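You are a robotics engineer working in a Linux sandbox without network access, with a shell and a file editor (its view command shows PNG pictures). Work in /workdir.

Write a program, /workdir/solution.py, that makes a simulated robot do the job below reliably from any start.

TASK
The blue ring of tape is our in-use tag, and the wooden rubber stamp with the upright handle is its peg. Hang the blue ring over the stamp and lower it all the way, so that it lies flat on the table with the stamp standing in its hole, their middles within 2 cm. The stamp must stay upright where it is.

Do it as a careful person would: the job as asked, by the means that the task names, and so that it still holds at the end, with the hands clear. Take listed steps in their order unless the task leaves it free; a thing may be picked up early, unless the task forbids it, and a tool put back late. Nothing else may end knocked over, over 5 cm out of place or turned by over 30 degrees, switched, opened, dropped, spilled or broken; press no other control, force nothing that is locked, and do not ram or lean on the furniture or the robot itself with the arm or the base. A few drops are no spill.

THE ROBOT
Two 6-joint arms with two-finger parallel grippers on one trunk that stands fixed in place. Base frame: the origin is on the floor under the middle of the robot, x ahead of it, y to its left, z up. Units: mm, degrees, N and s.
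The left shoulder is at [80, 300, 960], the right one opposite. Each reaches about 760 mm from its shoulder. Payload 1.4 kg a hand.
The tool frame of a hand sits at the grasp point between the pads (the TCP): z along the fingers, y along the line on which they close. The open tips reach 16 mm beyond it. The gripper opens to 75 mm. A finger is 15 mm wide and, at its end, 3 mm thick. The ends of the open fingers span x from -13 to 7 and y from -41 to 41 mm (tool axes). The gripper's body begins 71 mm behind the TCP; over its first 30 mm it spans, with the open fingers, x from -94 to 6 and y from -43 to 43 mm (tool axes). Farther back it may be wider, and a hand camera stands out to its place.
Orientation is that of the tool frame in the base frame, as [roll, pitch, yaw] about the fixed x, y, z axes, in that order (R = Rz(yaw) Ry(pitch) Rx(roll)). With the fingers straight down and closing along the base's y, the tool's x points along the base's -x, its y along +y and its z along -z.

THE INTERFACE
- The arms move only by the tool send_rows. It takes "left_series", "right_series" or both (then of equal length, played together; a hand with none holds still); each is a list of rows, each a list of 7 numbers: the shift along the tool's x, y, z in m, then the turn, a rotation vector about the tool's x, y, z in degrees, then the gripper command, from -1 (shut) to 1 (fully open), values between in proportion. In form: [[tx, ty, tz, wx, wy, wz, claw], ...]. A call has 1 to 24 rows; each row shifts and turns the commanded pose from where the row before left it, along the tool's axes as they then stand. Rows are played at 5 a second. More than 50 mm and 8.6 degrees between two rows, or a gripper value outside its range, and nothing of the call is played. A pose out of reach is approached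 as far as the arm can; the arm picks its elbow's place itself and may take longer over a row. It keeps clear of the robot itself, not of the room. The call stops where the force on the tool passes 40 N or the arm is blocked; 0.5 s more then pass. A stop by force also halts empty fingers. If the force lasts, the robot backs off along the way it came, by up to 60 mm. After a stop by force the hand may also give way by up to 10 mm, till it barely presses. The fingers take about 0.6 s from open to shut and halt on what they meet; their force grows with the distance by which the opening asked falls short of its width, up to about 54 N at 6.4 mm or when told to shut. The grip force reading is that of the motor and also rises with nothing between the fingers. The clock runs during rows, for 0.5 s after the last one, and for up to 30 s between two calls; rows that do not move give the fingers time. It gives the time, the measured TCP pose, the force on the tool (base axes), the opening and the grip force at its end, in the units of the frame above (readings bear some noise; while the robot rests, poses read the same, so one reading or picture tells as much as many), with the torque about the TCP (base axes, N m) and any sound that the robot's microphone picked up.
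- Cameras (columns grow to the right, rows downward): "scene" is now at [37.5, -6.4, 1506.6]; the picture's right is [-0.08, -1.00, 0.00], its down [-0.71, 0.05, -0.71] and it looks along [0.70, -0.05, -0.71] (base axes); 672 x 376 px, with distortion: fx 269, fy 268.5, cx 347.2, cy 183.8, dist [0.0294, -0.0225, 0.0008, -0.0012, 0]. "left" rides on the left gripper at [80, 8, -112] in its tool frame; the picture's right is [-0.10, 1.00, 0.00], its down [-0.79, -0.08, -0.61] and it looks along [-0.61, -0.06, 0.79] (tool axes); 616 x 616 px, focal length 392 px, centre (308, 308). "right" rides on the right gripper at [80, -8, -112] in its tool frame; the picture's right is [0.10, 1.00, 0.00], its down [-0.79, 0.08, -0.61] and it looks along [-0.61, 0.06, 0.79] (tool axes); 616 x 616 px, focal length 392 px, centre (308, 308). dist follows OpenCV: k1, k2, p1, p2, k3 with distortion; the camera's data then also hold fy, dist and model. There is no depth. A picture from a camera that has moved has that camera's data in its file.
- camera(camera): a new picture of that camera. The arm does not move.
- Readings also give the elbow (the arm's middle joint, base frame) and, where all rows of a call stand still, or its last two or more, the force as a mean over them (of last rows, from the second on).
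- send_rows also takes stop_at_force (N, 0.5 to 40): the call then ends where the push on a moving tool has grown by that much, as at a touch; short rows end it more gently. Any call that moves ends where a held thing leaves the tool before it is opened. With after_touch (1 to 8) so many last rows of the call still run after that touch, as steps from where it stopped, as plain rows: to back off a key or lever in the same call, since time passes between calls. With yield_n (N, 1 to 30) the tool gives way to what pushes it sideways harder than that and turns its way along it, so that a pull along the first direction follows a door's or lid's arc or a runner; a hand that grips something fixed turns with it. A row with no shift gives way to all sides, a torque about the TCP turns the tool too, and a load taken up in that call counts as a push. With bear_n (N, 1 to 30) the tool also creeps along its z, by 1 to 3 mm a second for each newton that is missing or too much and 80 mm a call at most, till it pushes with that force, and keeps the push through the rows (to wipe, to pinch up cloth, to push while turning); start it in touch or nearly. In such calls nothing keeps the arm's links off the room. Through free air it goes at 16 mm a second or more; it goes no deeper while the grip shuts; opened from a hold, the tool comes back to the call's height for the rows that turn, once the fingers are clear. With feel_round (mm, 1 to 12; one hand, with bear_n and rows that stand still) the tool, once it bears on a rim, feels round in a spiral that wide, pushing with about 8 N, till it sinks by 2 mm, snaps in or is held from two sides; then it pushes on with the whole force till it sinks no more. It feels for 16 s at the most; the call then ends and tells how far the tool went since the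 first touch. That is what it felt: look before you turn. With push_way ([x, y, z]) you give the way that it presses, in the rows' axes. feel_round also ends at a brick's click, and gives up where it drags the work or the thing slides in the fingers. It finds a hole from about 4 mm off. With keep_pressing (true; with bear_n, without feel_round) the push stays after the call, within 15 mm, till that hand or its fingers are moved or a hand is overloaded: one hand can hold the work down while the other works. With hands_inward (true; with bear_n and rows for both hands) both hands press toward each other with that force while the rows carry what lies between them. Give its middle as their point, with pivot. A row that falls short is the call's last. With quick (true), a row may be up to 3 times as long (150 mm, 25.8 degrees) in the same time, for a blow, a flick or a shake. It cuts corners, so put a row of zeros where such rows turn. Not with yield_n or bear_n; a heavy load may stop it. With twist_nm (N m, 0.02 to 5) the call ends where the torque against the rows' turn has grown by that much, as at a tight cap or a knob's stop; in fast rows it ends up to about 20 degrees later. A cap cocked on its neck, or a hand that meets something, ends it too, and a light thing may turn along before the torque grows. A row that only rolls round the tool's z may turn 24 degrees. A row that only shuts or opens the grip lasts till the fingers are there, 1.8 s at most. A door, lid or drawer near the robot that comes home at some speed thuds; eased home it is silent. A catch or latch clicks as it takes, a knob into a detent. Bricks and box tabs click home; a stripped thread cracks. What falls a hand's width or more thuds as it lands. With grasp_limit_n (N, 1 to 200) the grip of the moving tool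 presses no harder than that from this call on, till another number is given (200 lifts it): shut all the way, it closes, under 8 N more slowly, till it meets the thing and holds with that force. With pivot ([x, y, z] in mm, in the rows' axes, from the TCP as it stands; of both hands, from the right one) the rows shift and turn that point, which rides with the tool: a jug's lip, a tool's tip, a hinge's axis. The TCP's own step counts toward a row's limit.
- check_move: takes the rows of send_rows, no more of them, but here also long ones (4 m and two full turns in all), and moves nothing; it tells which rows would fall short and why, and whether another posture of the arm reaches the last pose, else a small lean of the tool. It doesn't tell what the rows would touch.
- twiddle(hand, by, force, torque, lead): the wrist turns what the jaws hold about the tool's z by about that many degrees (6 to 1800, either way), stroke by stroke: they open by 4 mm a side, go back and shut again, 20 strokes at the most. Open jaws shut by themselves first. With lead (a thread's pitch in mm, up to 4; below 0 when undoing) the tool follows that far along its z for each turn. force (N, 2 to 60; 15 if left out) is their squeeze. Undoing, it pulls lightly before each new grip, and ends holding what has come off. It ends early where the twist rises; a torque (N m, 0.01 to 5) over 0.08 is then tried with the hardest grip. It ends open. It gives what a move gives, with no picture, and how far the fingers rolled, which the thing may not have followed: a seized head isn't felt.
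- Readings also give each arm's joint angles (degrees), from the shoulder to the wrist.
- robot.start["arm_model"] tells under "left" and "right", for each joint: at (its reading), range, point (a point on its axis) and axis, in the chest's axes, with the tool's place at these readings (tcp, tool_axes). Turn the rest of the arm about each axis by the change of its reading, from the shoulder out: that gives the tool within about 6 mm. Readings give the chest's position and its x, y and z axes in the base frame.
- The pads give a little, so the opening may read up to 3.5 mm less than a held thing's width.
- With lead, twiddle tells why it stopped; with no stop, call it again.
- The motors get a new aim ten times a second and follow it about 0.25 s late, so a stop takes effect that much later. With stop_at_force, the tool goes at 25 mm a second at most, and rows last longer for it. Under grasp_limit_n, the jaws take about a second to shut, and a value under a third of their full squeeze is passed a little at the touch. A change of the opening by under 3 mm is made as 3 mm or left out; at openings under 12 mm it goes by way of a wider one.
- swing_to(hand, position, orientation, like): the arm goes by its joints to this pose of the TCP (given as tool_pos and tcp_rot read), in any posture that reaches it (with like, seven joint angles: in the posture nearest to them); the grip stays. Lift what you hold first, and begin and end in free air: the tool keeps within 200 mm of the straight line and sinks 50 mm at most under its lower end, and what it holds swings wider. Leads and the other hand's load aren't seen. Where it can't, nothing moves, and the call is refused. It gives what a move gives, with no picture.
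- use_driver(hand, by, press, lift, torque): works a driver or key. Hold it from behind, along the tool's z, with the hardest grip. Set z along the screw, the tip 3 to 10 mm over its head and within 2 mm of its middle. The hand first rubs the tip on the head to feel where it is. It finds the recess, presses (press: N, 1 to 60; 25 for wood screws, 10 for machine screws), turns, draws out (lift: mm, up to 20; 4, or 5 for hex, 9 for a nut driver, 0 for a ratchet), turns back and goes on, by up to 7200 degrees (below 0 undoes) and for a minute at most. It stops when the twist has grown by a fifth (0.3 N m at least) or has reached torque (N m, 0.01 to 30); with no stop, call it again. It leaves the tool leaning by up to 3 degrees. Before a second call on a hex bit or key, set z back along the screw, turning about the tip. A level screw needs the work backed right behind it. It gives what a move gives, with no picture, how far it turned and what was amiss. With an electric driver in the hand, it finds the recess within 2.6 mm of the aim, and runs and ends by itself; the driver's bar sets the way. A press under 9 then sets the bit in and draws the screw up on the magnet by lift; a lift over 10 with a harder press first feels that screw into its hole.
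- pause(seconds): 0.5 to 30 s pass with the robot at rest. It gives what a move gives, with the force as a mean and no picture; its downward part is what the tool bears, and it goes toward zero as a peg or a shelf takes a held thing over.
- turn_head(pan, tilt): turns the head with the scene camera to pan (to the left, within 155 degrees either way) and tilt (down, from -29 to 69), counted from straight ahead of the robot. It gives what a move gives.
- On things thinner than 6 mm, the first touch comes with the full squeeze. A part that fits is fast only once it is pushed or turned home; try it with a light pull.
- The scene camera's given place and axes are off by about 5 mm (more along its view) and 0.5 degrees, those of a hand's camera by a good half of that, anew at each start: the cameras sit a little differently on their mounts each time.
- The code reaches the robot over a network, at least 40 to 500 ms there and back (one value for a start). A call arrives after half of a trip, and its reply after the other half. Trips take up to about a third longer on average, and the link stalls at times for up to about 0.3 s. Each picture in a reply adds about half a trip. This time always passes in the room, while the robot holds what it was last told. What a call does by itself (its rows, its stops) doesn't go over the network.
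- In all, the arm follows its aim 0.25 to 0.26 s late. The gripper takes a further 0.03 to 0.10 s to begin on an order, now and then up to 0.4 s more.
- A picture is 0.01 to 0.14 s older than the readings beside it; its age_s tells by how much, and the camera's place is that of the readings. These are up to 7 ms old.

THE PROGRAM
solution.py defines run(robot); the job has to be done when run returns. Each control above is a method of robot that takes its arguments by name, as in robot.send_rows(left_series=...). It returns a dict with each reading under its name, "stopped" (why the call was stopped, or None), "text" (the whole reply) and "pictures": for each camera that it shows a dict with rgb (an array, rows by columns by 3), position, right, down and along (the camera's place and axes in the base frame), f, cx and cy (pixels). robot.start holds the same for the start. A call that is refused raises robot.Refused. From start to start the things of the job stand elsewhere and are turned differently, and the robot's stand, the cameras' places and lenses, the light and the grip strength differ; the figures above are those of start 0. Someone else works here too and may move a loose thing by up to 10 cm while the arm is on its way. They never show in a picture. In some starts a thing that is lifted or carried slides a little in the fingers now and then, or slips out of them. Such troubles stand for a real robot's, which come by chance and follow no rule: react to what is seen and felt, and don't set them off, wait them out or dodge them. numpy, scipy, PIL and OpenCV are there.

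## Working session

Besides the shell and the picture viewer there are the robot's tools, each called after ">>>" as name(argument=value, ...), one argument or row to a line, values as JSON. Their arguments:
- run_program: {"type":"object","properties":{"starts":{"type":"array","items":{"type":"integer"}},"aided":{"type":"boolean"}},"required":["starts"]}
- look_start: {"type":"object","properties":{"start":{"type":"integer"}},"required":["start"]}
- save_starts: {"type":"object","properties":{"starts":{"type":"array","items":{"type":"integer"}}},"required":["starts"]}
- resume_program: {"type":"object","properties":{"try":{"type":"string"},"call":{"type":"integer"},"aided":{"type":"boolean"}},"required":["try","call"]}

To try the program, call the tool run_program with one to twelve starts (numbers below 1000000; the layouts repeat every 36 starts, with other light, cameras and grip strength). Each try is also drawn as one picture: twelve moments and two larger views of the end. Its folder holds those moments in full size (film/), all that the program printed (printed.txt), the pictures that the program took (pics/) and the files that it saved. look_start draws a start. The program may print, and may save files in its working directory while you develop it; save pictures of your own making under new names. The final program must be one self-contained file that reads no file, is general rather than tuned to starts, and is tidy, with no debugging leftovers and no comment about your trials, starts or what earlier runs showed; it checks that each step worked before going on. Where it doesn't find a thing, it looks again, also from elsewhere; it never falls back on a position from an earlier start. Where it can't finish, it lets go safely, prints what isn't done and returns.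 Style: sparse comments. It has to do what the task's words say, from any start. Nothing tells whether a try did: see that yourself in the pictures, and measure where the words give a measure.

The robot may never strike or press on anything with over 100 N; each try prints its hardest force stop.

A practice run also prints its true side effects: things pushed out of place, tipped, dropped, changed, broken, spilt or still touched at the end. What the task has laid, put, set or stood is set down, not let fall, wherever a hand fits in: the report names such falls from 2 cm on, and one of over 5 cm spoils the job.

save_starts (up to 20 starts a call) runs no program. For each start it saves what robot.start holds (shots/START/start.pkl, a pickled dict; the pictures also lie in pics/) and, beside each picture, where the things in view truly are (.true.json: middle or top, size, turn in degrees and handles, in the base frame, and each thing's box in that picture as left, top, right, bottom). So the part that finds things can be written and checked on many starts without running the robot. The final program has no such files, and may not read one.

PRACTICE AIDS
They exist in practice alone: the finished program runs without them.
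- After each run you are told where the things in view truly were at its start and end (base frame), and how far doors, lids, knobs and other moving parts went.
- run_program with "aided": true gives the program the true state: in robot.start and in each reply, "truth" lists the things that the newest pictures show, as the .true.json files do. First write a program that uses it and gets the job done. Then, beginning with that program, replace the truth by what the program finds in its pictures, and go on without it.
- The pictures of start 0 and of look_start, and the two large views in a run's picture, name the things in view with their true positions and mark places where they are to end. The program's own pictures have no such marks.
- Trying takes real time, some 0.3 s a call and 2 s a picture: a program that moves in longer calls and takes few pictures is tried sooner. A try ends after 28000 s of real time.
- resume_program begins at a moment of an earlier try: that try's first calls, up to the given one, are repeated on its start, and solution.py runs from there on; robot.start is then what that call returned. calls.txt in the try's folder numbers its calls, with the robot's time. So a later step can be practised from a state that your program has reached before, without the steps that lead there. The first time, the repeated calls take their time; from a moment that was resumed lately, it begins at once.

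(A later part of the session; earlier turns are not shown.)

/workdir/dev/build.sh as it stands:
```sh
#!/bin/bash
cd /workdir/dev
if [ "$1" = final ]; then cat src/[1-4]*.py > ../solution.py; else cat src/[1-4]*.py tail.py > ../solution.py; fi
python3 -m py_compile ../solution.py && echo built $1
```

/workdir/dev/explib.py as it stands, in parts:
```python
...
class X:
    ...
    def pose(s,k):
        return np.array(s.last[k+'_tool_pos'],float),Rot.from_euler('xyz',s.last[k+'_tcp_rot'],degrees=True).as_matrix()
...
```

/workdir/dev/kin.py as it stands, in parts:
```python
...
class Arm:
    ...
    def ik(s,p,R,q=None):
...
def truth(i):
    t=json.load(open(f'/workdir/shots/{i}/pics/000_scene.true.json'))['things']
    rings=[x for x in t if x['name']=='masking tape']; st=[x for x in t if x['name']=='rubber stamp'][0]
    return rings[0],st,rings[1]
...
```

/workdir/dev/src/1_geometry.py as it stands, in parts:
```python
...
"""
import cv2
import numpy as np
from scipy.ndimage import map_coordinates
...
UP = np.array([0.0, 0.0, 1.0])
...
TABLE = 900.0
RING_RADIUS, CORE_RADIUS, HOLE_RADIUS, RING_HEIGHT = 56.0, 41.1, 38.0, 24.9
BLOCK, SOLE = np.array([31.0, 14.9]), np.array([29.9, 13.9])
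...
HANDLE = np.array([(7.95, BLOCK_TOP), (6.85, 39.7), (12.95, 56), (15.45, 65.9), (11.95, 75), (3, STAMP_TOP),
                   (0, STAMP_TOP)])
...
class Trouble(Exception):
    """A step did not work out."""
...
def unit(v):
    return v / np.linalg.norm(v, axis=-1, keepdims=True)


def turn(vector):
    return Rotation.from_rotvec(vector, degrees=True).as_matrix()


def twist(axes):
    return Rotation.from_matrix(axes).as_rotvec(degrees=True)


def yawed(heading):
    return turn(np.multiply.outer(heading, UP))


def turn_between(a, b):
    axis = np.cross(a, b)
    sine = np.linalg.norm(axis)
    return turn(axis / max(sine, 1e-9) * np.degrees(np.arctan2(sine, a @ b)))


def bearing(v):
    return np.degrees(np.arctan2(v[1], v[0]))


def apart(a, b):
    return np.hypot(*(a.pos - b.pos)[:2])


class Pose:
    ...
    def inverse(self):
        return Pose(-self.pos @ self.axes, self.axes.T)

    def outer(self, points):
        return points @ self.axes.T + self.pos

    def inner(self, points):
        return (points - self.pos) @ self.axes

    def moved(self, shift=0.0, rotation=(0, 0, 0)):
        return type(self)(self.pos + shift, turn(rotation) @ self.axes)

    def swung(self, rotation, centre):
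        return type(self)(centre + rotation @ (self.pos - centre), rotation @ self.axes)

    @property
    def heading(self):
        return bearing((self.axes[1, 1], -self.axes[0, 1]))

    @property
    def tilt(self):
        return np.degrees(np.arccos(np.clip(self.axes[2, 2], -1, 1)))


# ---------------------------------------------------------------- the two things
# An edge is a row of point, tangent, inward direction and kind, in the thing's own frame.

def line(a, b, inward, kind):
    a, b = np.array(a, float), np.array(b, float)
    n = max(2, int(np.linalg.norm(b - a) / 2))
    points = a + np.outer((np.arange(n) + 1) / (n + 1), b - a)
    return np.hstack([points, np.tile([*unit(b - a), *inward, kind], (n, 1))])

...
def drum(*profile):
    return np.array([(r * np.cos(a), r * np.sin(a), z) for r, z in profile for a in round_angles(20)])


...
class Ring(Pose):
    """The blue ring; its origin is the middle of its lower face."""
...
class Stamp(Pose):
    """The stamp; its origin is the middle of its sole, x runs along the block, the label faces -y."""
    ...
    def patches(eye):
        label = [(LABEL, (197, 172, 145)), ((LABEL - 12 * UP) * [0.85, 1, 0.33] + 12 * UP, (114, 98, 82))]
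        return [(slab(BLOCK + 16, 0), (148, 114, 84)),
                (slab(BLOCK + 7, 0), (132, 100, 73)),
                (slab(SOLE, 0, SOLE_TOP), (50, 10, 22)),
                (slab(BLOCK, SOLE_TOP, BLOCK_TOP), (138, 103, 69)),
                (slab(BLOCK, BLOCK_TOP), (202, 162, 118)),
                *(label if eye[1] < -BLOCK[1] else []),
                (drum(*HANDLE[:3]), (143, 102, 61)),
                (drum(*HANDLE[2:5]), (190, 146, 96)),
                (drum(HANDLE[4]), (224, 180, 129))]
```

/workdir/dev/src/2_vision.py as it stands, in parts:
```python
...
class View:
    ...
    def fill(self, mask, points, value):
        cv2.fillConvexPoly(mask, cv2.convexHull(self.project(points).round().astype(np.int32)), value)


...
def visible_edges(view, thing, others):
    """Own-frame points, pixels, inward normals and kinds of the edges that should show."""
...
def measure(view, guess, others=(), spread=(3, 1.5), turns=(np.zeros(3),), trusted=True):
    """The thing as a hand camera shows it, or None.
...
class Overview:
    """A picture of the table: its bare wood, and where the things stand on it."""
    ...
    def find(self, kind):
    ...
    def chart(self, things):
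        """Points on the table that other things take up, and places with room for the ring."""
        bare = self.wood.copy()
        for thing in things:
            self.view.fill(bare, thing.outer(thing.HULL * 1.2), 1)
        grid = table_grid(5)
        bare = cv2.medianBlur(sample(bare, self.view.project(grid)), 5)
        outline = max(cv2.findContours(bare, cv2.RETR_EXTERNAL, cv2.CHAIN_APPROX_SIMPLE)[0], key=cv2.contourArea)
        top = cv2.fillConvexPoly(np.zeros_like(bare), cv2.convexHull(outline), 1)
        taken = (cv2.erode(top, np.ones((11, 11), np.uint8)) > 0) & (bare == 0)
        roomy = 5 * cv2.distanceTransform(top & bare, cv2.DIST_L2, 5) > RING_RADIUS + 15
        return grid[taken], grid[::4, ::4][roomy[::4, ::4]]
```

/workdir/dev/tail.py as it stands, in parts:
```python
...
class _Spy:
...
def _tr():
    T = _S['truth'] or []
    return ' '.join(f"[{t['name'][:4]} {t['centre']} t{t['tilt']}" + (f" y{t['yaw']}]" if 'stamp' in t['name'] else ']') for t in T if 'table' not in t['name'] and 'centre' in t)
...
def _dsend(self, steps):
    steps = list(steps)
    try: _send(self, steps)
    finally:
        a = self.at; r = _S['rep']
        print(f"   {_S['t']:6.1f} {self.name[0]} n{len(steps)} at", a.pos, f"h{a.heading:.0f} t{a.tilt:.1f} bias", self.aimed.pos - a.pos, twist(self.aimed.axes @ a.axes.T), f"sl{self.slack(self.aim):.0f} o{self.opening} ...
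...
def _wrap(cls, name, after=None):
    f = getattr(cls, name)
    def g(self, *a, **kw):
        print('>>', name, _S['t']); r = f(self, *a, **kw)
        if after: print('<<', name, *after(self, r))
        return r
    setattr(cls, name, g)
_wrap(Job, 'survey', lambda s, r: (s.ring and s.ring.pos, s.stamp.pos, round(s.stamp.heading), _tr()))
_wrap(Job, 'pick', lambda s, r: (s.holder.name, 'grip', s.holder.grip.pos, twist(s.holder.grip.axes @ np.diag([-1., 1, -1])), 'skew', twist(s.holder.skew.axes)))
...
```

```bash
cd /workdir/dev; cp -r src src_v1; cat > src/3_arm.py <<'EOF'
# ---------------------------------------------------------------- arms

FINGER = np.array([(7, 0, 17), (7, 4, 17), (-13, 0, 12), (8, 25, -50), (8, 26, -72), (8, 0, -72), (-60, 0, -50)])
CAMERA = np.array([80.0, 0.0, -112.0])
UPPER_ARM, FOREARM = 264.0, 252.3
TRAVEL = TABLE + 124


def wall_grip(side, pitch):
    """The tool in the ring's frame, astride the wall to the left (1) or right (-1) of the hole."""
    return Pose((0, 46 * side, 22), turn((0, -pitch, 0)) @ np.diag([-1.0, 1.0, -1.0]))


class Arm:
    """Goals are poses of the ring that the grip holds, or would hold."""

    def __init__(self, robot, name):
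        self.robot, self.name, self.outward = robot, name, 1 if name == "left" else -1
        self.base = np.array(robot.start["chest position"]) + (60, 300 * self.outward, 0)
        self.skew = Pose(np.zeros(3))
        self.grip = wall_grip(0, 45)
        self.held = None
        self.read(robot.start)
        self.aim, self.jaws = self.reading, self.opening

    def read(self, reply):
        axes = Rotation.from_euler("xyz", reply[self.name + "_tcp_rot"], degrees=True).as_matrix()
        self.reading, self.opening = Pose(reply[self.name + "_tool_pos"], axes), reply[self.name + "_opening"]

    @property
    def tool(self):
        return self.reading @ self.skew

    @property
    def at(self):
        return self.tool @ self.grip.inverse()

    @property
    def aimed(self):
        return self.aim @ self.skew @ self.grip.inverse()

    @property
    def side(self):
        return np.sign(self.grip.pos[1])

    def command(self, goal, grip=None):
        return goal @ (grip or self.grip) @ self.skew.inverse()

    def slack(self, tool):
        """About how many mm a tool pose lies within the limits of elbow and wrist."""
        x, z = tool.axes[..., 0], tool.axes[..., 2]
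        wrist = tool.pos - 166.6 * z - 43.5 * x - self.base
        pitch = np.arctan2((z * unit(wrist * (1, 1, 0))).sum(-1), z[..., 2]) % (2 * np.pi)
        out = np.hypot(wrist[..., 0], wrist[..., 1]) - 20 - 74 * np.sin(pitch)
        up = wrist[..., 2] - 74 * np.cos(pitch)
        span = np.hypot(out, up)
        bend = np.arccos(np.minimum((span ** 2 + FOREARM ** 2 - UPPER_ARM ** 2) / (2 * span * FOREARM), 1))
        return np.minimum(UPPER_ARM + FOREARM - span, 4 * (98 - np.degrees(pitch - np.arctan2(out, up) - bend)))

    def leaned(self, goal):
        """The goal, tipped back as far as the arm needs to reach it."""
        axis = np.cross(unit((goal.pos - self.base) * (1, 1, 0)), UP)
        for angle in np.arange(0, 30, 0.25):
            if self.slack(self.command(goal.moved(0, angle * axis))) > 3:
                return goal.moved(0, angle * axis)
        raise Trouble("a place is out of reach")

    def send(self, path):
        claw = float(np.clip(self.jaws / 37.5 - 1, -1, 1))
        for first in range(0, len(path), 24):
            poses = [self.aim, *path[first:first + 24]]
            rows = [[*(a.inner(b.pos) / 1000).tolist(), *twist(a.axes.T @ b.axes).tolist(), claw]
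                    for a, b in zip(poses, poses[1:])]
            reply = self.robot.send_rows(**{self.name + "_series": rows})
            self.read(reply)
            self.aim = self.reading if reply["stopped"] else poses[-1]
            if self.held and self.opening < 10:
                self.held = None
                raise Trouble("the ring slipped out of the fingers")
            if reply["stopped"]:
                raise Trouble(reply["stopped"])

    def go(self, goal, pace=30):
        """Sends the arm to the goal on a path that turns about its base."""
        start, goal = self.aimed, self.leaned(goal)
        swing = (bearing(goal.pos - self.base) - bearing(start.pos - self.base) + 180) % 360 - 180
        unswung = goal.swung(yawed(-swing), self.base)
        shift, rotation = unswung.pos - start.pos, twist(unswung.axes @ start.axes.T)
        length = np.linalg.norm(shift) + 9 * abs(swing)
        count = 1 + int(max(length / pace, (np.linalg.norm(rotation) + abs(swing)) / 6))
        self.send([self.command(start.moved(t * shift, t * rotation).swung(yawed(t * swing), self.base))
                   for t in np.arange(1, count + 1) / count])

    def steer(self, goal, step, within=2.0, tries=4):
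        """Brings the readings to the goal in steps, against sag and friction; ends on a support."""
        start, pressed = self.at, 0.0
        shift, rotation = goal.pos - start.pos, twist(goal.axes @ start.axes.T)
        count = 1 + int(np.linalg.norm(shift) / step)
        for i in range(1, count + tries + 1):
            at, share = self.at, min(1.0, i / count)
            target = start.moved(share * shift, share * rotation)
            self.go(self.aimed.moved(target.pos - at.pos, twist(target.axes @ at.axes.T)), pace=min(step, 20))
            asked, sunk = at.pos[2] - target.pos[2], at.pos[2] - self.at.pos[2]
            pressed = pressed + asked if asked > 1 and sunk < 0.2 * asked else 0.0
            if pressed > 16 and goal.pos[2] < TABLE + 40:
                return self.go(self.aimed.moved(0.7 * pressed * UP))
            if i >= count and apart(self.at, goal) < within and abs(self.at.pos[2] - goal.pos[2]) < 1.5 + within:
                return

    def set_jaws(self, opening):
        self.jaws = opening
        self.send([self.aim] * 4)

    def lift(self):
        self.steer(self.at.moved(30 * UP), 11, within=6, tries=1)

    def rise(self, height=TRAVEL):
        if TABLE - 25 < self.at.pos[2] < TABLE + 30:
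            self.lift()
        if self.at.pos[2] < height - 12:
            self.go(self.aimed.moved((height - self.at.pos[2]) * UP))

    def park(self):
        axes = yawed(60 * self.outward)
        goal = Pose((self.base + 340 * axes[:, 0]) * (1, 1, 0) + TRAVEL * UP, axes)
        if apart(self.aimed, goal) > 60:
            self.rise()
            self.go(goal)

    def look(self):
        view = View(self.robot.camera(camera=self.name)["pictures"][self.name])
        view.camera = self.tool @ self.reading.inverse() @ view.camera
        for side in (-1, 1):
            view.fill(view.clear, self.tool.outer((FINGER + (0, self.opening / 2, 0)) * (1, side, 1)), 0)
        return view

    def look_at(self, thing):
        """A picture of the thing, taken by the empty hand from a little way off."""
        self.rise()
        self.grip, self.jaws = wall_grip(0, 45), 47
        goal = Pose(thing.pos * (1, 1, 0) + TRAVEL * UP, yawed(bearing(thing.pos - self.base))) @ Pose((-120, 0, 0))
        while self.slack(self.command(goal)) < 10 and apart(goal, thing) < 300:
            goal = goal @ Pose((-10, 0, 0))
        self.go(goal)
        return self.look()

    def level(self, thing):
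        """Learns how the hand is tilted against its readings from a thing that stands level."""
        rotation = turn_between(thing.axes[:, 2], UP)
        self.skew = Pose(np.zeros(3), self.reading.axes.T @ rotation @ self.tool.axes)
        return thing.swung(rotation, self.reading.pos)

    def check_hold(self, view, others=()):
        """Measures how the ring sits in the fingers, and gives the ring."""
        pivots = np.outer(np.arange(-30, 31, 6), self.tool.axes[:, 1])
        ring = measure(view, self.tool @ self.held, others, (3, 3), pivots)
        if ring is None:
            raise Trouble("the ring does not show in the fingers")
        ring = Ring(ring.pos, ring.lean @ yawed(self.tool.heading))
        self.held, self.grip = self.tool.inverse() @ ring, ring.inverse() @ self.tool
        while self.grip.outer(CAMERA)[2] < 25:
            self.grip = self.grip.swung(turn((0, 0.5, 0)), np.zeros(3))
        return ring

    def let_go(self):
        self.held = None
        self.set_jaws(self.opening + 8)
        self.lift()
        self.steer(self.at @ Pose((-10, 18 * self.side, 25)), 35, within=8, tries=1)


EOF
cat > src/4_job.py <<'EOF'
# ---------------------------------------------------------------- the job

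OFF_RADIAL = np.arange(-70, 71, 5)
GRIPS = [wall_grip(side, pitch) for side in (-1, 1) for pitch in (45, 48, 51)]
HAND = np.array([(0, 27, 16), (7, 40, -25), (7, 50, -60), (0, 0, -70), (40, 0, -90), CAMERA])
INNER_FINGER = np.array([(7, -18.7, -11), (-8, -13.7, 12)])
RELAY, UNFIT = 6.0, 100.0
HOVER, ATTEMPTS = 106, 10

# The ring's way down: height, distance short of the stamp, length of a step, error allowed.
STAGES = ((HOVER, 20, 400, 9), (70, 0, 18, 6), (46, 0, 13, 4), (29, 0, 7, 1.3), (11, 0, 7, 3), (-3, 0, 6, 6))
OVER_BLOCK = 3


class Job:
    def __init__(self, robot):
        self.robot = robot
        self.arms = [Arm(robot, name) for name in ("left", "right")]
        self.ring = self.stamp = self.taken = self.roomy = None

    @property
    def threaded(self):
        return apart(self.ring, self.stamp) < HOLE_RADIUS

    @property
    def done(self):
        return (apart(self.ring, self.stamp) < 15 and abs(self.ring.pos[2] - self.stamp.pos[2]) < 6
                and self.ring.tilt < 5)

    def survey(self):
        for arm in self.arms:
            arm.park()
        for head in (None, (0, 50), (35, 42), (-35, 42), (70, 50), (-70, 50), (0, 35)):
            if head:
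                self.robot.turn_head(pan=head[0], tilt=head[1])
            overview = Overview(View(self.robot.camera(camera="scene")["pictures"]["scene"]))
            ring, stamp = overview.find(Ring), overview.find(Stamp)
            if ring and self.stamp and not stamp and apart(ring, self.stamp) < 130:
                stamp = self.stamp.moved((TABLE - self.stamp.pos[2]) * UP)
            if ring and stamp:
                self.ring, self.stamp = ring, stamp
                taken, self.roomy = overview.chart([ring, stamp])
                self.taken = cKDTree(taken[:, :2])
                return
        raise Trouble(f"the {(Ring if stamp else Stamp).NAME} was not found")

    def stance(self, arm, grip, place):
        """The cost and the ring's pose of the best way to hold the ring at a place."""
        goals = Pose(place.pos, place.lean @ yawed(bearing(place.pos - arm.base) + OFF_RADIAL))
        tools, mirror = goals @ grip, (1, np.sign(grip.pos[1]), 1)
        hand, finger = (np.einsum("hij,pj->hpi", tools.axes, points * mirror) + tools.pos[:, None]
                        for points in (HAND, INNER_FINGER))
        room = self.taken.query(hand[..., :2])[0]
        if apart(place, self.stamp) > HOLE_RADIUS:
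            room = np.minimum(room, self.stamp.gap(hand))
        slack = arm.slack(arm.command(goals.moved(15 * UP), grip))
        cost = ((OFF_RADIAL / 45) ** 2 + shortfall(slack, 40, 13) + UNFIT * (slack < -3)
                + shortfall(self.stamp.gap(finger).min(1), 11, 4) + shortfall(room, 32, 8).sum(1)
                + shortfall(hand[:, -1, 2] - place.lowest, 44, 10))
        return cost.min(), Pose(place.pos, goals.axes[cost.argmin()])

    def hanging_costs(self):
        return {(arm, grip): self.stance(arm, grip, self.stamp)[0] for arm in self.arms for grip in GRIPS}

    def plan(self, arms):
        """The arm and grip to take the ring with, and whether it must be put down for another grip."""
        hanging = self.hanging_costs()
        relayed = min(hanging.values()) + RELAY
        costs = {(arm, grip): self.stance(arm, grip, self.ring)[0] + min(then, relayed)
                 for (arm, grip), then in hanging.items() if arm in arms}
        way = min(costs, key=costs.get)
        if costs[way] > UNFIT:
            raise Trouble(f"the {(Stamp if relayed > UNFIT else Ring).NAME} is out of reach")
        return *way, hanging[way] > relayed

    def sight(self, view, guess, others, **search):
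        thing = measure(view, guess, others, **search)
        if thing is None or apart(thing, guess) > 60:
            raise Trouble(f"the {guess.NAME} is no longer where it was seen")
        if isinstance(thing, Stamp) and thing.tilt > 10:
            raise Trouble("the stamp does not stand upright")
        return thing

    def sight_ring(self, arm, view):
        ring = self.sight(view, self.ring, [self.stamp])
        self.ring = arm.level(ring) if ring.tilt < 8 else ring

    def examine(self, arm):
        """Measures both things with the hand's camera."""
        before = self.ring
        self.sight_ring(arm, arm.look_at(self.ring))
        guess = self.stamp.moved((self.ring.pos - before.pos) * (1, 1, 0) + (self.ring.lowest - before.lowest) * UP)
        stamp = self.sight(arm.look_at(guess), guess, [self.ring], trusted=False,
                           turns=np.outer((0, -25, 25, 180, 155, 205), UP))
        self.stamp = Stamp(stamp.pos, yawed(stamp.heading))

    def pick(self, arm, grip):
        axes = self.stance(arm, grip, self.ring)[1].axes
        arm.grip, arm.jaws = grip, 29 if self.threaded else 47
        arm.go(Pose(self.ring.pos + (HOVER + 10) * UP, axes))
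        for height, step in ((45, 30), (0, 12), (0, 12)):
            arm.steer(Pose(self.ring.pos + height * axes[:, 2], axes), step)
            self.sight_ring(arm, arm.look())
            if np.linalg.norm(arm.at.pos - self.ring.pos) < 4:
                break
        if np.linalg.norm(arm.at.pos - self.ring.pos) > 8:
            raise Trouble("the fingers did not get round the ring's wall")
        opening = arm.jaws
        arm.set_jaws(0)
        if not 13 < arm.opening < 26:
            arm.set_jaws(opening)
            raise Trouble("the fingers did not close on the ring's wall")
        arm.held = arm.tool.inverse() @ self.ring
        arm.lift()
        if arm.check_hold(arm.look(), [self.stamp]).pos[2] < self.ring.pos[2] + 8:
            raise Trouble("the ring did not come up")

    def hanging_axes(self, arm):
        cost, goal = self.stance(arm, arm.grip, self.stamp)
        if cost > UNFIT or (arm.grip @ arm.held).tilt > 5 or arm.grip.pos[2] > 31:
            raise Trouble("the ring has slid too far in the fingers")
        return goal.axes

    def hang(self, arm):
        stage, axes = OVER_BLOCK if self.threaded else 0, self.hanging_axes(arm)
        if not self.threaded:
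            arm.rise(self.ring.lowest + HOVER + 6)
        for _ in range(5 * len(STAGES)):
            height, short, step, within = STAGES[stage]
            seat, ring = axes @ (-short, 1.5 * arm.side, 0), arm.tool @ arm.held
            droop = ring.pos[2] - ring.lowest if height > 0 else 0
            arm.steer(Pose(self.stamp.pos + seat + (height + droop) * UP, axes), step, within=0.7 * within)
            view = arm.look()
            self.ring = arm.check_hold(view, [self.stamp])
            if stage > OVER_BLOCK:
                caught = self.ring.lowest > self.stamp.pos[2] + height + 8
                stage = OVER_BLOCK if caught else stage + 1
            else:
                if stage == 0 or len(visible_edges(view, self.stamp, [self.ring])[0]) > 40:
                    self.stamp = arm.level(self.sight(view, self.stamp, [self.ring]))
                if stage == 0:
                    axes = self.hanging_axes(arm)
                stage += apart(arm.at, self.stamp.moved(seat)) < within
            if stage == len(STAGES):
                return arm.let_go()
        raise Trouble("the ring could not be brought down over the stamp")

    def set_down(self, arm):
        """Lays the ring on a free spot from which it can be taken anew."""
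        hanging, floor = self.hanging_costs(), self.stamp.pos[2]

        def cost(spot):
            again = min(self.stance(*way, spot)[0] + then for way, then in hanging.items())
            return (self.stance(arm, arm.grip, spot)[0] + again + apart(spot, arm.at) / 100
                    + shortfall(apart(spot, self.stamp), 190, 50))

        spots = [Ring((x, y, floor)) for x, y, _ in self.roomy if 115 < apart(Pose((x, y, 0)), self.stamp) < 350]
        if not spots:
            raise Trouble("there is no free spot for the ring")
        goal = self.stance(arm, arm.grip, min(spots, key=cost))[1]
        arm.rise(floor + HOVER + 6)
        arm.steer(goal.moved((HOVER + 6) * UP), 400, within=10)
        arm.steer(goal.moved(40 * UP), 35, within=6)
        with suppress(Trouble):
            arm.check_hold(arm.look())
        arm.steer(goal.moved(-15 * UP), 8, tries=1)
        arm.let_go()

    def clear(self):
        for arm in self.arms:
            if arm.held:
                self.set_down(arm)

    def attempt(self):
        self.clear()
        self.survey()
        arm = self.plan(self.arms)[0]
        self.examine(arm)
        if not self.done:
            _, grip, relay = self.plan([arm])
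            self.pick(arm, grip)
            if relay:
                return False
            self.hang(arm)
            self.examine(arm)
        return self.done

    def withdraw(self):
        """Leaves the ring on the table, if it is still held, and the hands clear."""
        with suppress(Trouble, self.robot.Refused):
            self.clear()
        for arm in self.arms:
            with suppress(Trouble, self.robot.Refused):
                if arm.held:
                    arm.steer(Pose(arm.at.pos * (1, 1, 0) + (TABLE - 25) * UP, arm.at.axes), 8, tries=1)
                    arm.let_go()
                arm.park()


def shortfall(value, wanted, scale):
    return (np.maximum(wanted - value, 0) / scale) ** 2


def run(robot):
    job, done = Job(robot), False
    for _ in range(ATTEMPTS):
        try:
            done = job.attempt()
        except (Trouble, robot.Refused) as trouble:
            print(f"Setback: {trouble}.")
        if done:
            break
    job.withdraw()
    print("Done: the blue ring lies flat round the stamp." if done else
          "Not done: the blue ring does not lie flat round the stamp.")
EOF
python3 - <<'EOF'
p='/workdir/dev/src/1_geometry.py'; s=open(p).read()
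s=s.replace('import cv2\n','from contextlib import suppress\n\nimport cv2\n')
s=s.replace('''        return np.degrees(np.arccos(np.clip(self.axes[2, 2], -1, 1)))
''','''        return np.degrees(np.arccos(np.clip(self.axes[2, 2], -1, 1)))

    @property
    def lean(self):
        return turn_between(UP, self.axes[:, 2])

    @property
    def lowest(self):
        """The height of the lowest point of a ring in this pose."""
        return self.pos[2] - RING_RADIUS * np.sin(np.radians(self.tilt))
''')
s=s.replace('''
    @property
    def lowest(self):
        return self.pos[2] - RING_RADIUS * np.sin(np.radians(self.tilt))

''','''
''')
s=s.replace('''                (drum(HANDLE[4]), (224, 180, 129))]
''','''                (drum(HANDLE[4]), (224, 180, 129))]

    def gap(self, points):
        return (np.abs(self.inner(points)[..., :2]) - BLOCK).max(-1)

''')
open(p,'w').write(s)
p='/workdir/dev/src/2_vision.py'; s=open(p).read()
s=s.replace("grid[::4, ::4][roomy[::4, ::4]]\n","grid[::7, ::7][roomy[::7, ::7]]\n\n")
open(p,'w').write(s)
p='/workdir/dev/tail.py'; s=open(p).read()
a=s.index("_wrap(Job, 'survey'")
s=s[:a]+'''_wrap(Job, 'survey', lambda s, r: (s.ring.pos, s.stamp.pos, round(s.stamp.heading), _tr()))
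_gp = lambda g: (g.pos, twist(g.axes @ np.diag([-1., 1, -1])))
_wrap(Job, 'plan', lambda s, r: (r[0].name, *_gp(r[1]), 'relay' * r[2]))
_wrap(Job, 'pick', lambda s, r: [(a.name, 'grip', *_gp(a.grip), 'skew', twist(a.skew.axes)) for a in s.arms if a.held][0])
_wrap(Job, 'hang', lambda s, r: ('skews', [twist(a.skew.axes) for a in s.arms]))
_wrap(Job, 'set_down'); _wrap(Arm, 'let_go'); _wrap(Job, 'examine', lambda s, r: ('done', s.done, 'apart', round(apart(s.ring, s.stamp), 1), 'dz', round(s.ring.pos[2] - s.stamp.pos[2], 1)))
_run = run
def run(robot):
    _run(_Spy(robot))
'''
s=s.replace("""    steps = list(steps)
""","")
open(p,'w').write(s)
EOF
./build.sh; cat t_plan.py t_scene.py; grep -n "lowest" src/1_geometry.py
```

```text
built
import sys,time,glob
exec(''.join(open(f).read() for f in sorted(glob.glob('src/[1-4]*.py'))))
from kin import start,truth
import kin
np.set_printoptions(precision=0,suppress=True,linewidth=200)
class R: pass
for i in range(36):
    rb=R(); rb.start=start(i); r,s,c=truth(i); j=Job(rb)
    j.ring=Ring([*r['centre'][:2],900]); j.stamp=Stamp([*s['centre'][:2],900],yawed(s['yaw']))
    cr=Ring([*c['centre'][:2],900])
    j.taken=cKDTree(np.vstack([cr.outer(cr.HULL),cr.outer(cr.HULL*.7),j.stamp.outer(j.stamp.HULL)])[:,:2])
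    h=j.hanging_costs(); best=min(h.values())
    cost,arm,grip,goal=j.plan(j.ring,{w:min(c,best+RELAY) for w,c in h.items()})
    c2,g2=j.stance(arm,grip,j.stamp); arm.grip=grip
    th=np.degrees(np.arctan2(grip.axes[0,2],-grip.axes[2,2]))
    def lean(g,z):
        try: return arm.leaned(g.moved(z*UP)).tilt
        except Trouble: return 99
    t=arm.command(arm.leaned(g2.moved(104*UP))) if lean(g2,104)<99 else None
    q=kin.Arm(rb.start,arm.name).ik(t.pos,t.axes) if t else None
    print(f"{i:2d} {arm.name:5s} side {arm.side:+.0f} th {th:.0f} pick {goal.heading:4.0f} slack {arm.slack(arm.command(goal)):4.0f} c {cost-min(c2,best+RELAY):.1f} | place {g2.heading:4.0f} slack {arm.slack(arm.command(g2)):4.0f} c {c2:5.1f} best {best:.1f} lean {lean(g2,104):.0f} {lean(g2,44):.0f}", 'RELAY' if c2>best+RELAY else '',q and (q[0],round(q[1],1)))
import sys,time
exec(open('src/1_geometry.py').read()+open('src/2_vision.py').read())
from kin import start,truth
np.set_printoptions(precision=1,suppress=True,linewidth=200)
ims=[]
for i in range(int(sys.argv[1]),int(sys.argv[2])):
    v=View(start(i)['pictures']['scene']); r,s,c=truth(i); t0=time.time(); o=Overview(v)
    log=[]; L=o.likeness
    def rec(g,reach):
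        m=L(g,reach); log.append(m); return m
    o.likeness=rec; out=[]; T=[]
    for kind,t in ((Ring,r),(Stamp,s)):
        log.clear(); th=o.find(kind)
        good=max([m[0] for m in log if np.linalg.norm(m[1].pos[:2]-t['centre'][:2])<35],default=-1)
        bad=max([m for m in log if np.linalg.norm(m[1].pos[:2]-t['centre'][:2])>=35],key=lambda m:m[0])
        out.append(f"{good:.2f} bad {bad[0]:.2f} {bad[1].pos[:2].round()} err {None if th is None else (th.pos[:2]-t['centre'][:2],round(th.heading))}")
        if th: T.append(th)
    print(i,*out,round(time.time()-t0,1),sep=' | ')
    taken,roomy=o.chart(T)
    im=v.rgb.astype(np.uint8)[...,::-1].copy(); im[o.wood==0]//=2
    for P,c in((taken,(0,0,255)),(roomy,(0,255,0))):
        for u in v.project(P).round().astype(int):
            if 0<=u[0]<672 and 0<=u[1]<376: im[u[1],u[0]]=c
    ims.append(im)
cv2.imwrite(f'/workdir/view/sc{sys.argv[1]}.png',np.vstack([np.hstack(ims[i:i+3]) for i in range(0,len(ims),3)]))
103:    def lowest(self):
104:        """The height of the lowest point of a ring in this pose."""
```

```bash
cd /workdir/dev; cat > t_plan.py <<'EOF'
import sys,time,glob
exec(''.join(open(f).read() for f in sorted(glob.glob('src/[1-4]*.py'))))
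from kin import start,truth
import kin
np.set_printoptions(precision=0,suppress=True,linewidth=200)
class R: pass
for i in range(36):
    rb=R(); rb.start=start(i); r,s,c=truth(i); j=Job(rb)
    j.ring=Ring([*r['centre'][:2],900]); j.stamp=Stamp([*s['centre'][:2],900],yawed(s['yaw']))
    cr=Ring([*c['centre'][:2],900])
    j.taken=cKDTree(np.vstack([cr.outer(cr.HULL),cr.outer(cr.HULL*.7)])[:,:2])
    arm,grip,relay=j.plan(j.arms); best=min(j.hanging_costs().values())
    c1,goal=j.stance(arm,grip,j.ring); c2,g2=j.stance(arm,grip,j.stamp)
    looks=[]
    for th in (j.ring,j.stamp):
        arm.grip=wall_grip(0,45); g=Pose(th.pos * (1, 1, 0) + TRAVEL * UP, yawed(bearing(th.pos - arm.base))) @ Pose((-120, 0, 0))
        while arm.slack(arm.command(g)) < 10 and apart(g, th) < 300: g = g @ Pose((-10, 0, 0))
        t=arm.command(g); q=kin.Arm(rb.start,arm.name).ik(t.pos,t.axes); looks.append(f"{apart(g,th):.0f}/r{np.hypot(*(g.pos-arm.base)[:2]):.0f}/e{q[1]:.0f}")
    arm.grip=grip
    th=np.degrees(np.arctan2(grip.axes[0,2],-grip.axes[2,2]))
    def lean(g,z,b=0):
        try: return arm.leaned(g@Pose((-b,0,z))).tilt
        except Trouble: return 99
    fg=j.stamp.gap((g2@grip).outer(INNER_FINGER*(1,arm.side,1))).min()
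    print(f"{i:2d} {arm.name[0]} s{arm.side:+.0f} th{th:.0f} d{apart(j.ring,j.stamp):.0f} pick h{goal.heading:4.0f} sl{arm.slack(arm.command(goal)):4.0f} c{c1:4.1f} lean{lean(goal,116):3.0f} | place h{g2.heading:4.0f} sl{arm.slack(arm.command(g2)):4.0f} c{c2:5.1f} best{best:5.1f} gap{fg:4.1f} lean {lean(g2,106,20):.0f} {lean(g2,70):.0f} {lean(g2,29):.0f}", *looks,'RELAY'*relay)
EOF
python3 t_plan.py
```

```text
Traceback (most recent call last):
  File "/workdir/dev/t_plan.py", line 25, in <module>
    print(f"{i:2d} {arm.name[0]} s{arm.side:+.0f} th{th:.0f} d{apart(j.ring,j.stamp):.0f} pick h{goal.heading:4.0f} sl{arm.slack(arm.command(goal)):4.0f} c{c1:4.1f} lean{lean(goal,116):3.0f} | place h{g2.heading:4.0f} sl{arm.slack(arm.command(g2)):4.0f} c{c2:5.1f} best{best:5.1f} gap{fg:4.1f} lean {lean(g2,106,20):.0f} {lean(g2,70):.0f} {lean(g2,29):.0f}", *looks,'RELAY'*relay)
                                                                                                                                                                                                                                                                                                                                                                              ~~~~~~~^~~~~~
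TypeError: can't multiply sequence by non-int of type 'numpy.bool'
```

```bash
cd /workdir/dev; sed -i "s/'RELAY'\*relay/'RELAY'*int(relay)/" t_plan.py; sed -i "s/'relay' \* r\[2\]/'relay' * int(r[2])/" tail.py; ./build.sh; python3 t_plan.py
```

```text
built
 0 r s+1 th45 d163 pick h  15 sl 109 c 0.0 lean  0 | place h  70 sl  48 c  0.8 best  0.8 gap10.6 lean 0 0 0 120/r410/e0 120/r476/e0 
 1 r s+1 th45 d213 pick h  10 sl 168 c 0.0 lean  0 | place h  70 sl 151 c  0.6 best  0.5 gap10.7 lean 0 0 0 120/r345/e0 120/r368/e0 
 2 r s+1 th45 d200 pick h  18 sl 161 c 0.0 lean  0 | place h  72 sl 158 c  0.4 best  0.4 gap11.3 lean 0 0 0 120/r352/e0 120/r364/e0 
 3 r s+1 th45 d203 pick h  24 sl 162 c 0.0 lean  0 | place h  69 sl  83 c  0.4 best  0.4 gap10.2 lean 0 0 0 120/r351/e0 120/r449/e0 
 4 r s+1 th45 d204 pick h  18 sl  69 c 0.0 lean  0 | place h  69 sl 124 c  0.5 best  0.5 gap10.1 lean 0 0 0 120/r453/e0 120/r401/e0 
 5 r s+1 th45 d147 pick h  12 sl 141 c 0.0 lean  0 | place h  68 sl  97 c  0.9 best  0.6 gap 9.7 lean 0 0 0 120/r375/e0 120/r422/e0 
 6 r s-1 th48 d156 pick h   5 sl  39 c 0.7 lean  3 | place h  14 sl   2 c 21.1 best  1.6 gap-1.4 lean 6 6 2 120/r508/e0 120/r548/e0 RELAY
 7 r s-1 th45 d122 pick h  23 sl  57 c 0.0 lean  0 | place h  17 sl   4 c 19.2 best  1.5 gap-1.1 lean 5 6 2 120/r467/e0 120/r532/e0 RELAY
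 8 r s+1 th45 d239 pick h  29 sl  42 c 0.2 lean  3 | place h  72 sl  68 c  0.6 best  0.6 gap11.3 lean 0 0 0 120/r492/e0 120/r460/e0 
 9 r s+1 th48 d127 pick h  37 sl 102 c 0.6 lean  0 | place h  68 sl  32 c  2.1 best  1.0 gap 9.6 lean 1 0 0 120/r441/e0 120/r509/e0 
10 r s+1 th45 d174 pick h  15 sl  78 c 0.0 lean  0 | place h  68 sl  77 c  0.7 best  0.7 gap 9.8 lean 0 0 0 120/r444/e0 120/r449/e0 
11 r s-1 th45 d198 pick h  13 sl  63 c 0.0 lean  0 | place h  14 sl  -5 c124.7 best  4.9 gap-1.4 lean 8 8 4 120/r460/e0 120/r543/e0 RELAY
12 r s+1 th45 d175 pick h  20 sl  94 c 0.0 lean  0 | place h  71 sl  43 c  0.6 best  0.6 gap11.0 lean 0 0 0 120/r427/e0 120/r486/e0 
13 r s+1 th45 d194 pick h  14 sl  44 c 0.0 lean  2 | place h  68 sl  65 c  0.9 best  0.9 gap 9.6 lean 0 0 0 120/r485/e0 120/r458/e0 
14 r s+1 th45 d286 pick h  15 sl  60 c 0.0 lean  0 | place h  68 sl  61 c  0.4 best  0.4 gap 9.8 lean 0 0 0 120/r464/e0 120/r472/e0 
15 r s+1 th45 d195 pick h  16 sl  52 c 0.0 lean  1 | place h  70 sl  84 c  0.6 best  0.6 gap10.6 lean 0 0 0 120/r472/e0 120/r442/e0 
16 l s-1 th45 d213 pick h -54 sl  41 c 0.2 lean  3 | place h -69 sl  57 c  1.3 best  1.3 gap10.3 lean 0 0 0 120/r493/e0 120/r452/e0 
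17 r s+1 th48 d138 pick h  16 sl  76 c 0.5 lean  0 | place h  64 sl  37 c  2.3 best  2.3 gap 7.7 lean 0 0 0 120/r464/e0 120/r499/e0 
18 r s+1 th45 d131 pick h  31 sl 241 c 0.2 lean  0 | place h  67 sl 182 c  1.0 best  0.3 gap 9.2 lean 0 0 0 120/r270/e0 120/r327/e0 
19 r s+1 th45 d238 pick h  13 sl 235 c 0.0 lean  0 | place h  69 sl  93 c  0.6 best  0.6 gap10.2 lean 0 0 0 120/r265/e0 120/r432/e0 
20 r s+1 th45 d193 pick h  12 sl  91 c 0.0 lean  0 | place h  72 sl  76 c  0.8 best  0.8 gap11.3 lean 0 0 0 120/r430/e0 120/r445/e0 
21 l s-1 th45 d133 pick h  18 sl 175 c 0.0 lean  0 | place h -26 sl 168 c  1.8 best  1.8 gap10.9 lean 0 0 0 120/r336/e0 120/r303/e0 
22 r s+1 th45 d216 pick h  10 sl  74 c 0.0 lean  0 | place h  68 sl  94 c  0.7 best  0.7 gap 9.6 lean 0 0 0 120/r448/e0 120/r431/e0 
23 r s+1 th48 d148 pick h  23 sl  47 c 0.4 lean  2 | place h  66 sl  22 c  4.2 best  1.1 gap 8.8 lean 2 2 0 120/r490/e0 120/r524/e0 
24 r s+1 th45 d195 pick h  16 sl  99 c 0.0 lean  0 | place h  70 sl  55 c  0.6 best  0.6 gap10.8 lean 0 0 0 120/r421/e0 120/r473/e0 
25 r s+1 th48 d123 pick h  19 sl  90 c 0.4 lean  0 | place h  63 sl  18 c  6.1 best  4.9 gap 7.3 lean 4 2 0 120/r444/e0 120/r524/e0 
26 r s+1 th45 d344 pick h  16 sl 115 c 0.0 lean  0 | place h  72 sl  80 c  0.2 best  0.2 gap11.6 lean 0 0 0 120/r404/e0 120/r453/e0 
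27 r s+1 th45 d219 pick h  13 sl 111 c 0.0 lean  0 | place h  70 sl  59 c  0.6 best  0.6 gap10.5 lean 0 0 0 120/r408/e0 120/r469/e0 
28 r s+1 th45 d210 pick h  13 sl 143 c 0.0 lean  0 | place h  66 sl  38 c  1.2 best  0.9 gap 9.0 lean 0 0 0 120/r373/e0 120/r492/e0 
29 r s+1 th45 d347 pick h  10 sl 126 c 0.0 lean  0 | place h  71 sl  78 c  0.3 best  0.3 gap11.2 lean 0 0 0 120/r391/e0 120/r454/e0 
30 l s-1 th45 d138 pick h -37 sl 111 c 0.0 lean  0 | place h -67 sl  94 c  1.2 best  1.2 gap 9.4 lean 0 0 0 120/r408/e0 120/r420/e0 
31 r s+1 th45 d241 pick h  13 sl 148 c 0.0 lean  0 | place h  70 sl  43 c  0.7 best  0.7 gap10.7 lean 0 0 0 120/r367/e0 120/r486/e0 
32 l s-1 th48 d202 pick h -50 sl  37 c 0.9 lean  3 | place h -66 sl  36 c  2.4 best  2.4 gap 8.9 lean 1 0 0 120/r510/e0 120/r484/e0 
33 r s+1 th45 d144 pick h  28 sl 158 c 0.0 lean  0 | place h  70 sl  43 c  0.6 best  0.6 gap10.6 lean 0 0 0 120/r356/e0 120/r486/e0 
34 r s+1 th45 d131 pick h  29 sl 208 c 0.0 lean  0 | place h  68 sl 123 c  0.5 best  0.5 gap 9.8 lean 0 0 0 120/r297/e0 120/r403/e0 
35 l s-1 th45 d140 pick h -40 sl  54 c 0.0 lean  1 | place h -72 sl  52 c  1.0 best  1.0 gap11.3 lean 0 0 0 120/r470/e0 120/r466/e0 
```

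```bash
cd /workdir/dev; cat > t_plan2.py <<'EOF'
import sys,time,glob
exec(''.join(open(f).read() for f in sorted(glob.glob('src/[1-4]*.py'))))
from kin import start,truth
np.set_printoptions(precision=0,suppress=True,linewidth=200)
class R: pass
for i in (6,7,11,25):
    rb=R(); rb.start=start(i); r,s,c=truth(i); j=Job(rb)
    j.ring=Ring([*r['centre'][:2],900]); j.stamp=Stamp([*s['centre'][:2],900],yawed(s['yaw']))
    cr=Ring([*c['centre'][:2],900]); print(i,j.ring.pos,j.stamp.pos,cr.pos)
    j.taken=cKDTree(np.vstack([cr.outer(cr.HULL),cr.outer(cr.HULL*.7)])[:,:2])
    for (arm,grip),h in j.hanging_costs().items():
        c1,g=j.stance(arm,grip,j.ring); g2=j.stance(arm,grip,j.stamp)[1]
        print('  ',arm.name,np.sign(grip.pos[1]),round(np.degrees(np.arctan2(grip.axes[0,2],-grip.axes[2,2]))),f"pick {c1:.1f} h{g.heading:.0f} sl{arm.slack(arm.command(g,grip)):.0f}",j.stamp.gap((g@grip).outer(HAND*(1,np.sign(grip.pos[1]),1))),f"hang {h:.1f} h{g2.heading:.0f} sl{arm.slack(arm.command(g2,grip)):.0f}")
EOF
python3 t_plan2.py
```

```text
6 [649. -82. 900.] [616.  70. 900.] [750. 260. 900.]
   left -1.0 45 pick 144.9 h-53 sl-42 [174. 155. 141. 109.  75.  71.] hang 1.6 h-67 sl37
   left -1.0 48 pick 134.0 h-53 sl-31 [174. 154. 139. 107.  74.  71.] hang 1.6 h-67 sl46
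   left -1.0 51 pick 126.0 h-53 sl-19 [175. 154. 138. 105.  73.  72.] hang 3.0 h-67 sl56
   left 1.0 45 pick 148.0 h-8 sl-43 [50. 33. 19. 69. 63. 80.] hang 3.9 h18 sl43
   left 1.0 48 pick 137.4 h-8 sl-31 [50. 33. 19. 68. 62. 81.] hang 4.2 h18 sl53
   left 1.0 51 pick 129.5 h-8 sl-20 [50. 33. 19. 68. 62. 82.] hang 5.6 h18 sl63
   right -1.0 45 pick 2.0 h0 sl28 [194. 207. 217. 167. 167. 168.] hang 127.3 h19 sl-10
   right -1.0 48 pick 0.7 h5 sl39 [193. 209. 221. 172. 175. 179.] hang 21.1 h14 sl2
   right -1.0 51 pick 1.9 h15 sl46 [188. 210. 227. 180. 190. 202.] hang 16.8 h19 sl13
   right 1.0 45 pick 2.0 h40 sl28 [ 58.  70.  78. 118. 145. 174.] hang 120.2 h64 sl-12
   right 1.0 48 pick 0.7 h35 sl39 [ 55.  64.  71. 114. 138. 162.] hang 15.8 h54 sl2
   right 1.0 51 pick 1.9 h25 sl46 [ 50.  53.  56. 103. 120. 138.] hang 10.0 h64 sl10
7 [601. -73. 900.] [611.  49. 900.] [600. 210. 900.]
   left -1.0 45 pick 111.9 h-55 sl1 [143. 122. 108.  77.  86. 111.] hang 1.5 h-64 sl39
   left -1.0 48 pick 6.9 h-55 sl12 [143. 122. 107.  75.  87. 112.] hang 1.5 h-69 sl43
   left -1.0 51 pick 4.6 h-55 sl24 [143. 121. 105.  73.  88. 112.] hang 2.9 h-69 sl52
   left 1.0 45 pick 121.2 h0 sl-5 [ 18.  18.  43.  45.  87. 131.] hang 4.2 h16 sl39
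   left 1.0 48 pick 15.7 h0 sl6 [ 18.  19.  45.  47.  89. 132.] hang 4.3 h21 sl43
   left 1.0 51 pick 12.7 h0 sl17 [ 18.  20.  47.  50.  91. 133.] hang 5.7 h21 sl52
   right -1.0 45 pick 0.0 h23 sl57 [154. 179. 198. 153. 169. 186.] hang 19.2 h17 sl4
   right -1.0 48 pick 0.4 h23 sl69 [154. 179. 199. 154. 170. 186.] hang 14.5 h17 sl16
   right -1.0 51 pick 1.9 h23 sl81 [153. 180. 199. 154. 170. 187.] hang 12.7 h22 sl26
   right 1.0 45 pick 0.1 h38 sl66 [ 31.  66.  91.  85. 111. 138.] hang 11.9 h62 sl3
   right 1.0 48 pick 0.6 h38 sl78 [ 30.  66.  93.  87. 112. 138.] hang 7.5 h62 sl14
   right 1.0 51 pick 2.0 h38 sl90 [ 30.  67.  94.  88. 113. 139.] hang 5.6 h62 sl25
11 [ 626. -174.  900.] [638.  24. 900.] [650. 210. 900.]
   left -1.0 45 pick 187.3 h-60 sl-77 [213. 190. 174. 147. 110. 105.] hang 9.0 h-61 sl11
   left -1.0 48 pick 171.7 h-60 sl-65 [214. 190. 172. 145. 109. 105.] hang 5.7 h-61 sl22
   left -1.0 51 pick 159.0 h-60 sl-54 [214. 189. 171. 143. 108. 106.] hang 4.9 h-61 sl32
   left 1.0 45 pick 187.3 h-20 sl-77 [102.  78.  61. 107.  92. 109.] hang 12.5 h9 sl11
   left 1.0 48 pick 171.7 h-20 sl-65 [102.  78.  60. 106.  92. 110.] hang 9.0 h9 sl22
   left 1.0 51 pick 159.0 h-20 sl-54 [103.  78.  59. 105.  91. 111.] hang 7.8 h14 sl27
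   right -1.0 45 pick 0.0 h13 sl63 [236. 256. 271. 223. 232. 241.] hang 124.7 h14 sl-5
   right -1.0 48 pick 0.4 h13 sl76 [236. 256. 271. 223. 232. 242.] hang 18.7 h14 sl7
   right -1.0 51 pick 1.9 h13 sl88 [236. 256. 272. 224. 233. 242.] hang 15.5 h19 sl17
   right 1.0 45 pick 0.0 h13 sl63 [ 93.  88.  84. 133. 142. 152.] hang 118.1 h59 sl-7
   right 1.0 48 pick 0.4 h13 sl76 [ 93.  88.  84. 133. 142. 152.] hang 12.4 h59 sl4
   right 1.0 51 pick 1.9 h13 sl88 [ 93.  88.  84. 134. 143. 152.] hang 9.3 h59 sl15
25 [ 594. -118.  900.] [630.   0. 900.] [650. 160. 900.]
   left -1.0 45 pick 124.5 h-58 sl-19 [135. 113. 128.  86. 109. 132.] hang 9.7 h-63 sl8
   left -1.0 48 pick 116.7 h-58 sl-8 [136. 113. 129.  88. 110. 133.] hang 6.1 h-63 sl18
   left -1.0 51 pick 11.8 h-58 sl4 [136. 112. 130.  89. 110. 133.] hang 4.9 h-63 sl29
   left 1.0 45 pick 128.9 h-13 sl-20 [ 18.  24.  46.  59. 100. 143.] hang 14.9 h12 sl3
   left 1.0 48 pick 121.1 h-13 sl-8 [ 19.  24.  47.  61. 102. 144.] hang 10.7 h12 sl13
   left 1.0 51 pick 16.0 h-13 sl3 [ 19.  25.  49.  64. 103. 145.] hang 8.9 h12 sl23
   right -1.0 45 pick 0.0 h19 sl78 [152. 176. 193. 147. 160. 174.] hang 14.9 h-12 sl3
   right -1.0 48 pick 0.4 h19 sl90 [152. 176. 194. 147. 161. 175.] hang 10.7 h-12 sl13
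   right -1.0 51 pick 1.9 h19 sl102 [152. 176. 194. 148. 161. 175.] hang 8.9 h-12 sl23
   right 1.0 45 pick 0.0 h19 sl78 [ 34.  70.  97.  83. 123. 164.] hang 9.8 h63 sl8
   right 1.0 48 pick 0.4 h19 sl90 [ 33.  71.  99.  85. 125. 165.] hang 6.1 h63 sl18
   right 1.0 51 pick 1.9 h19 sl102 [ 33.  71. 100.  87. 126. 166.] hang 4.9 h63 sl29
```

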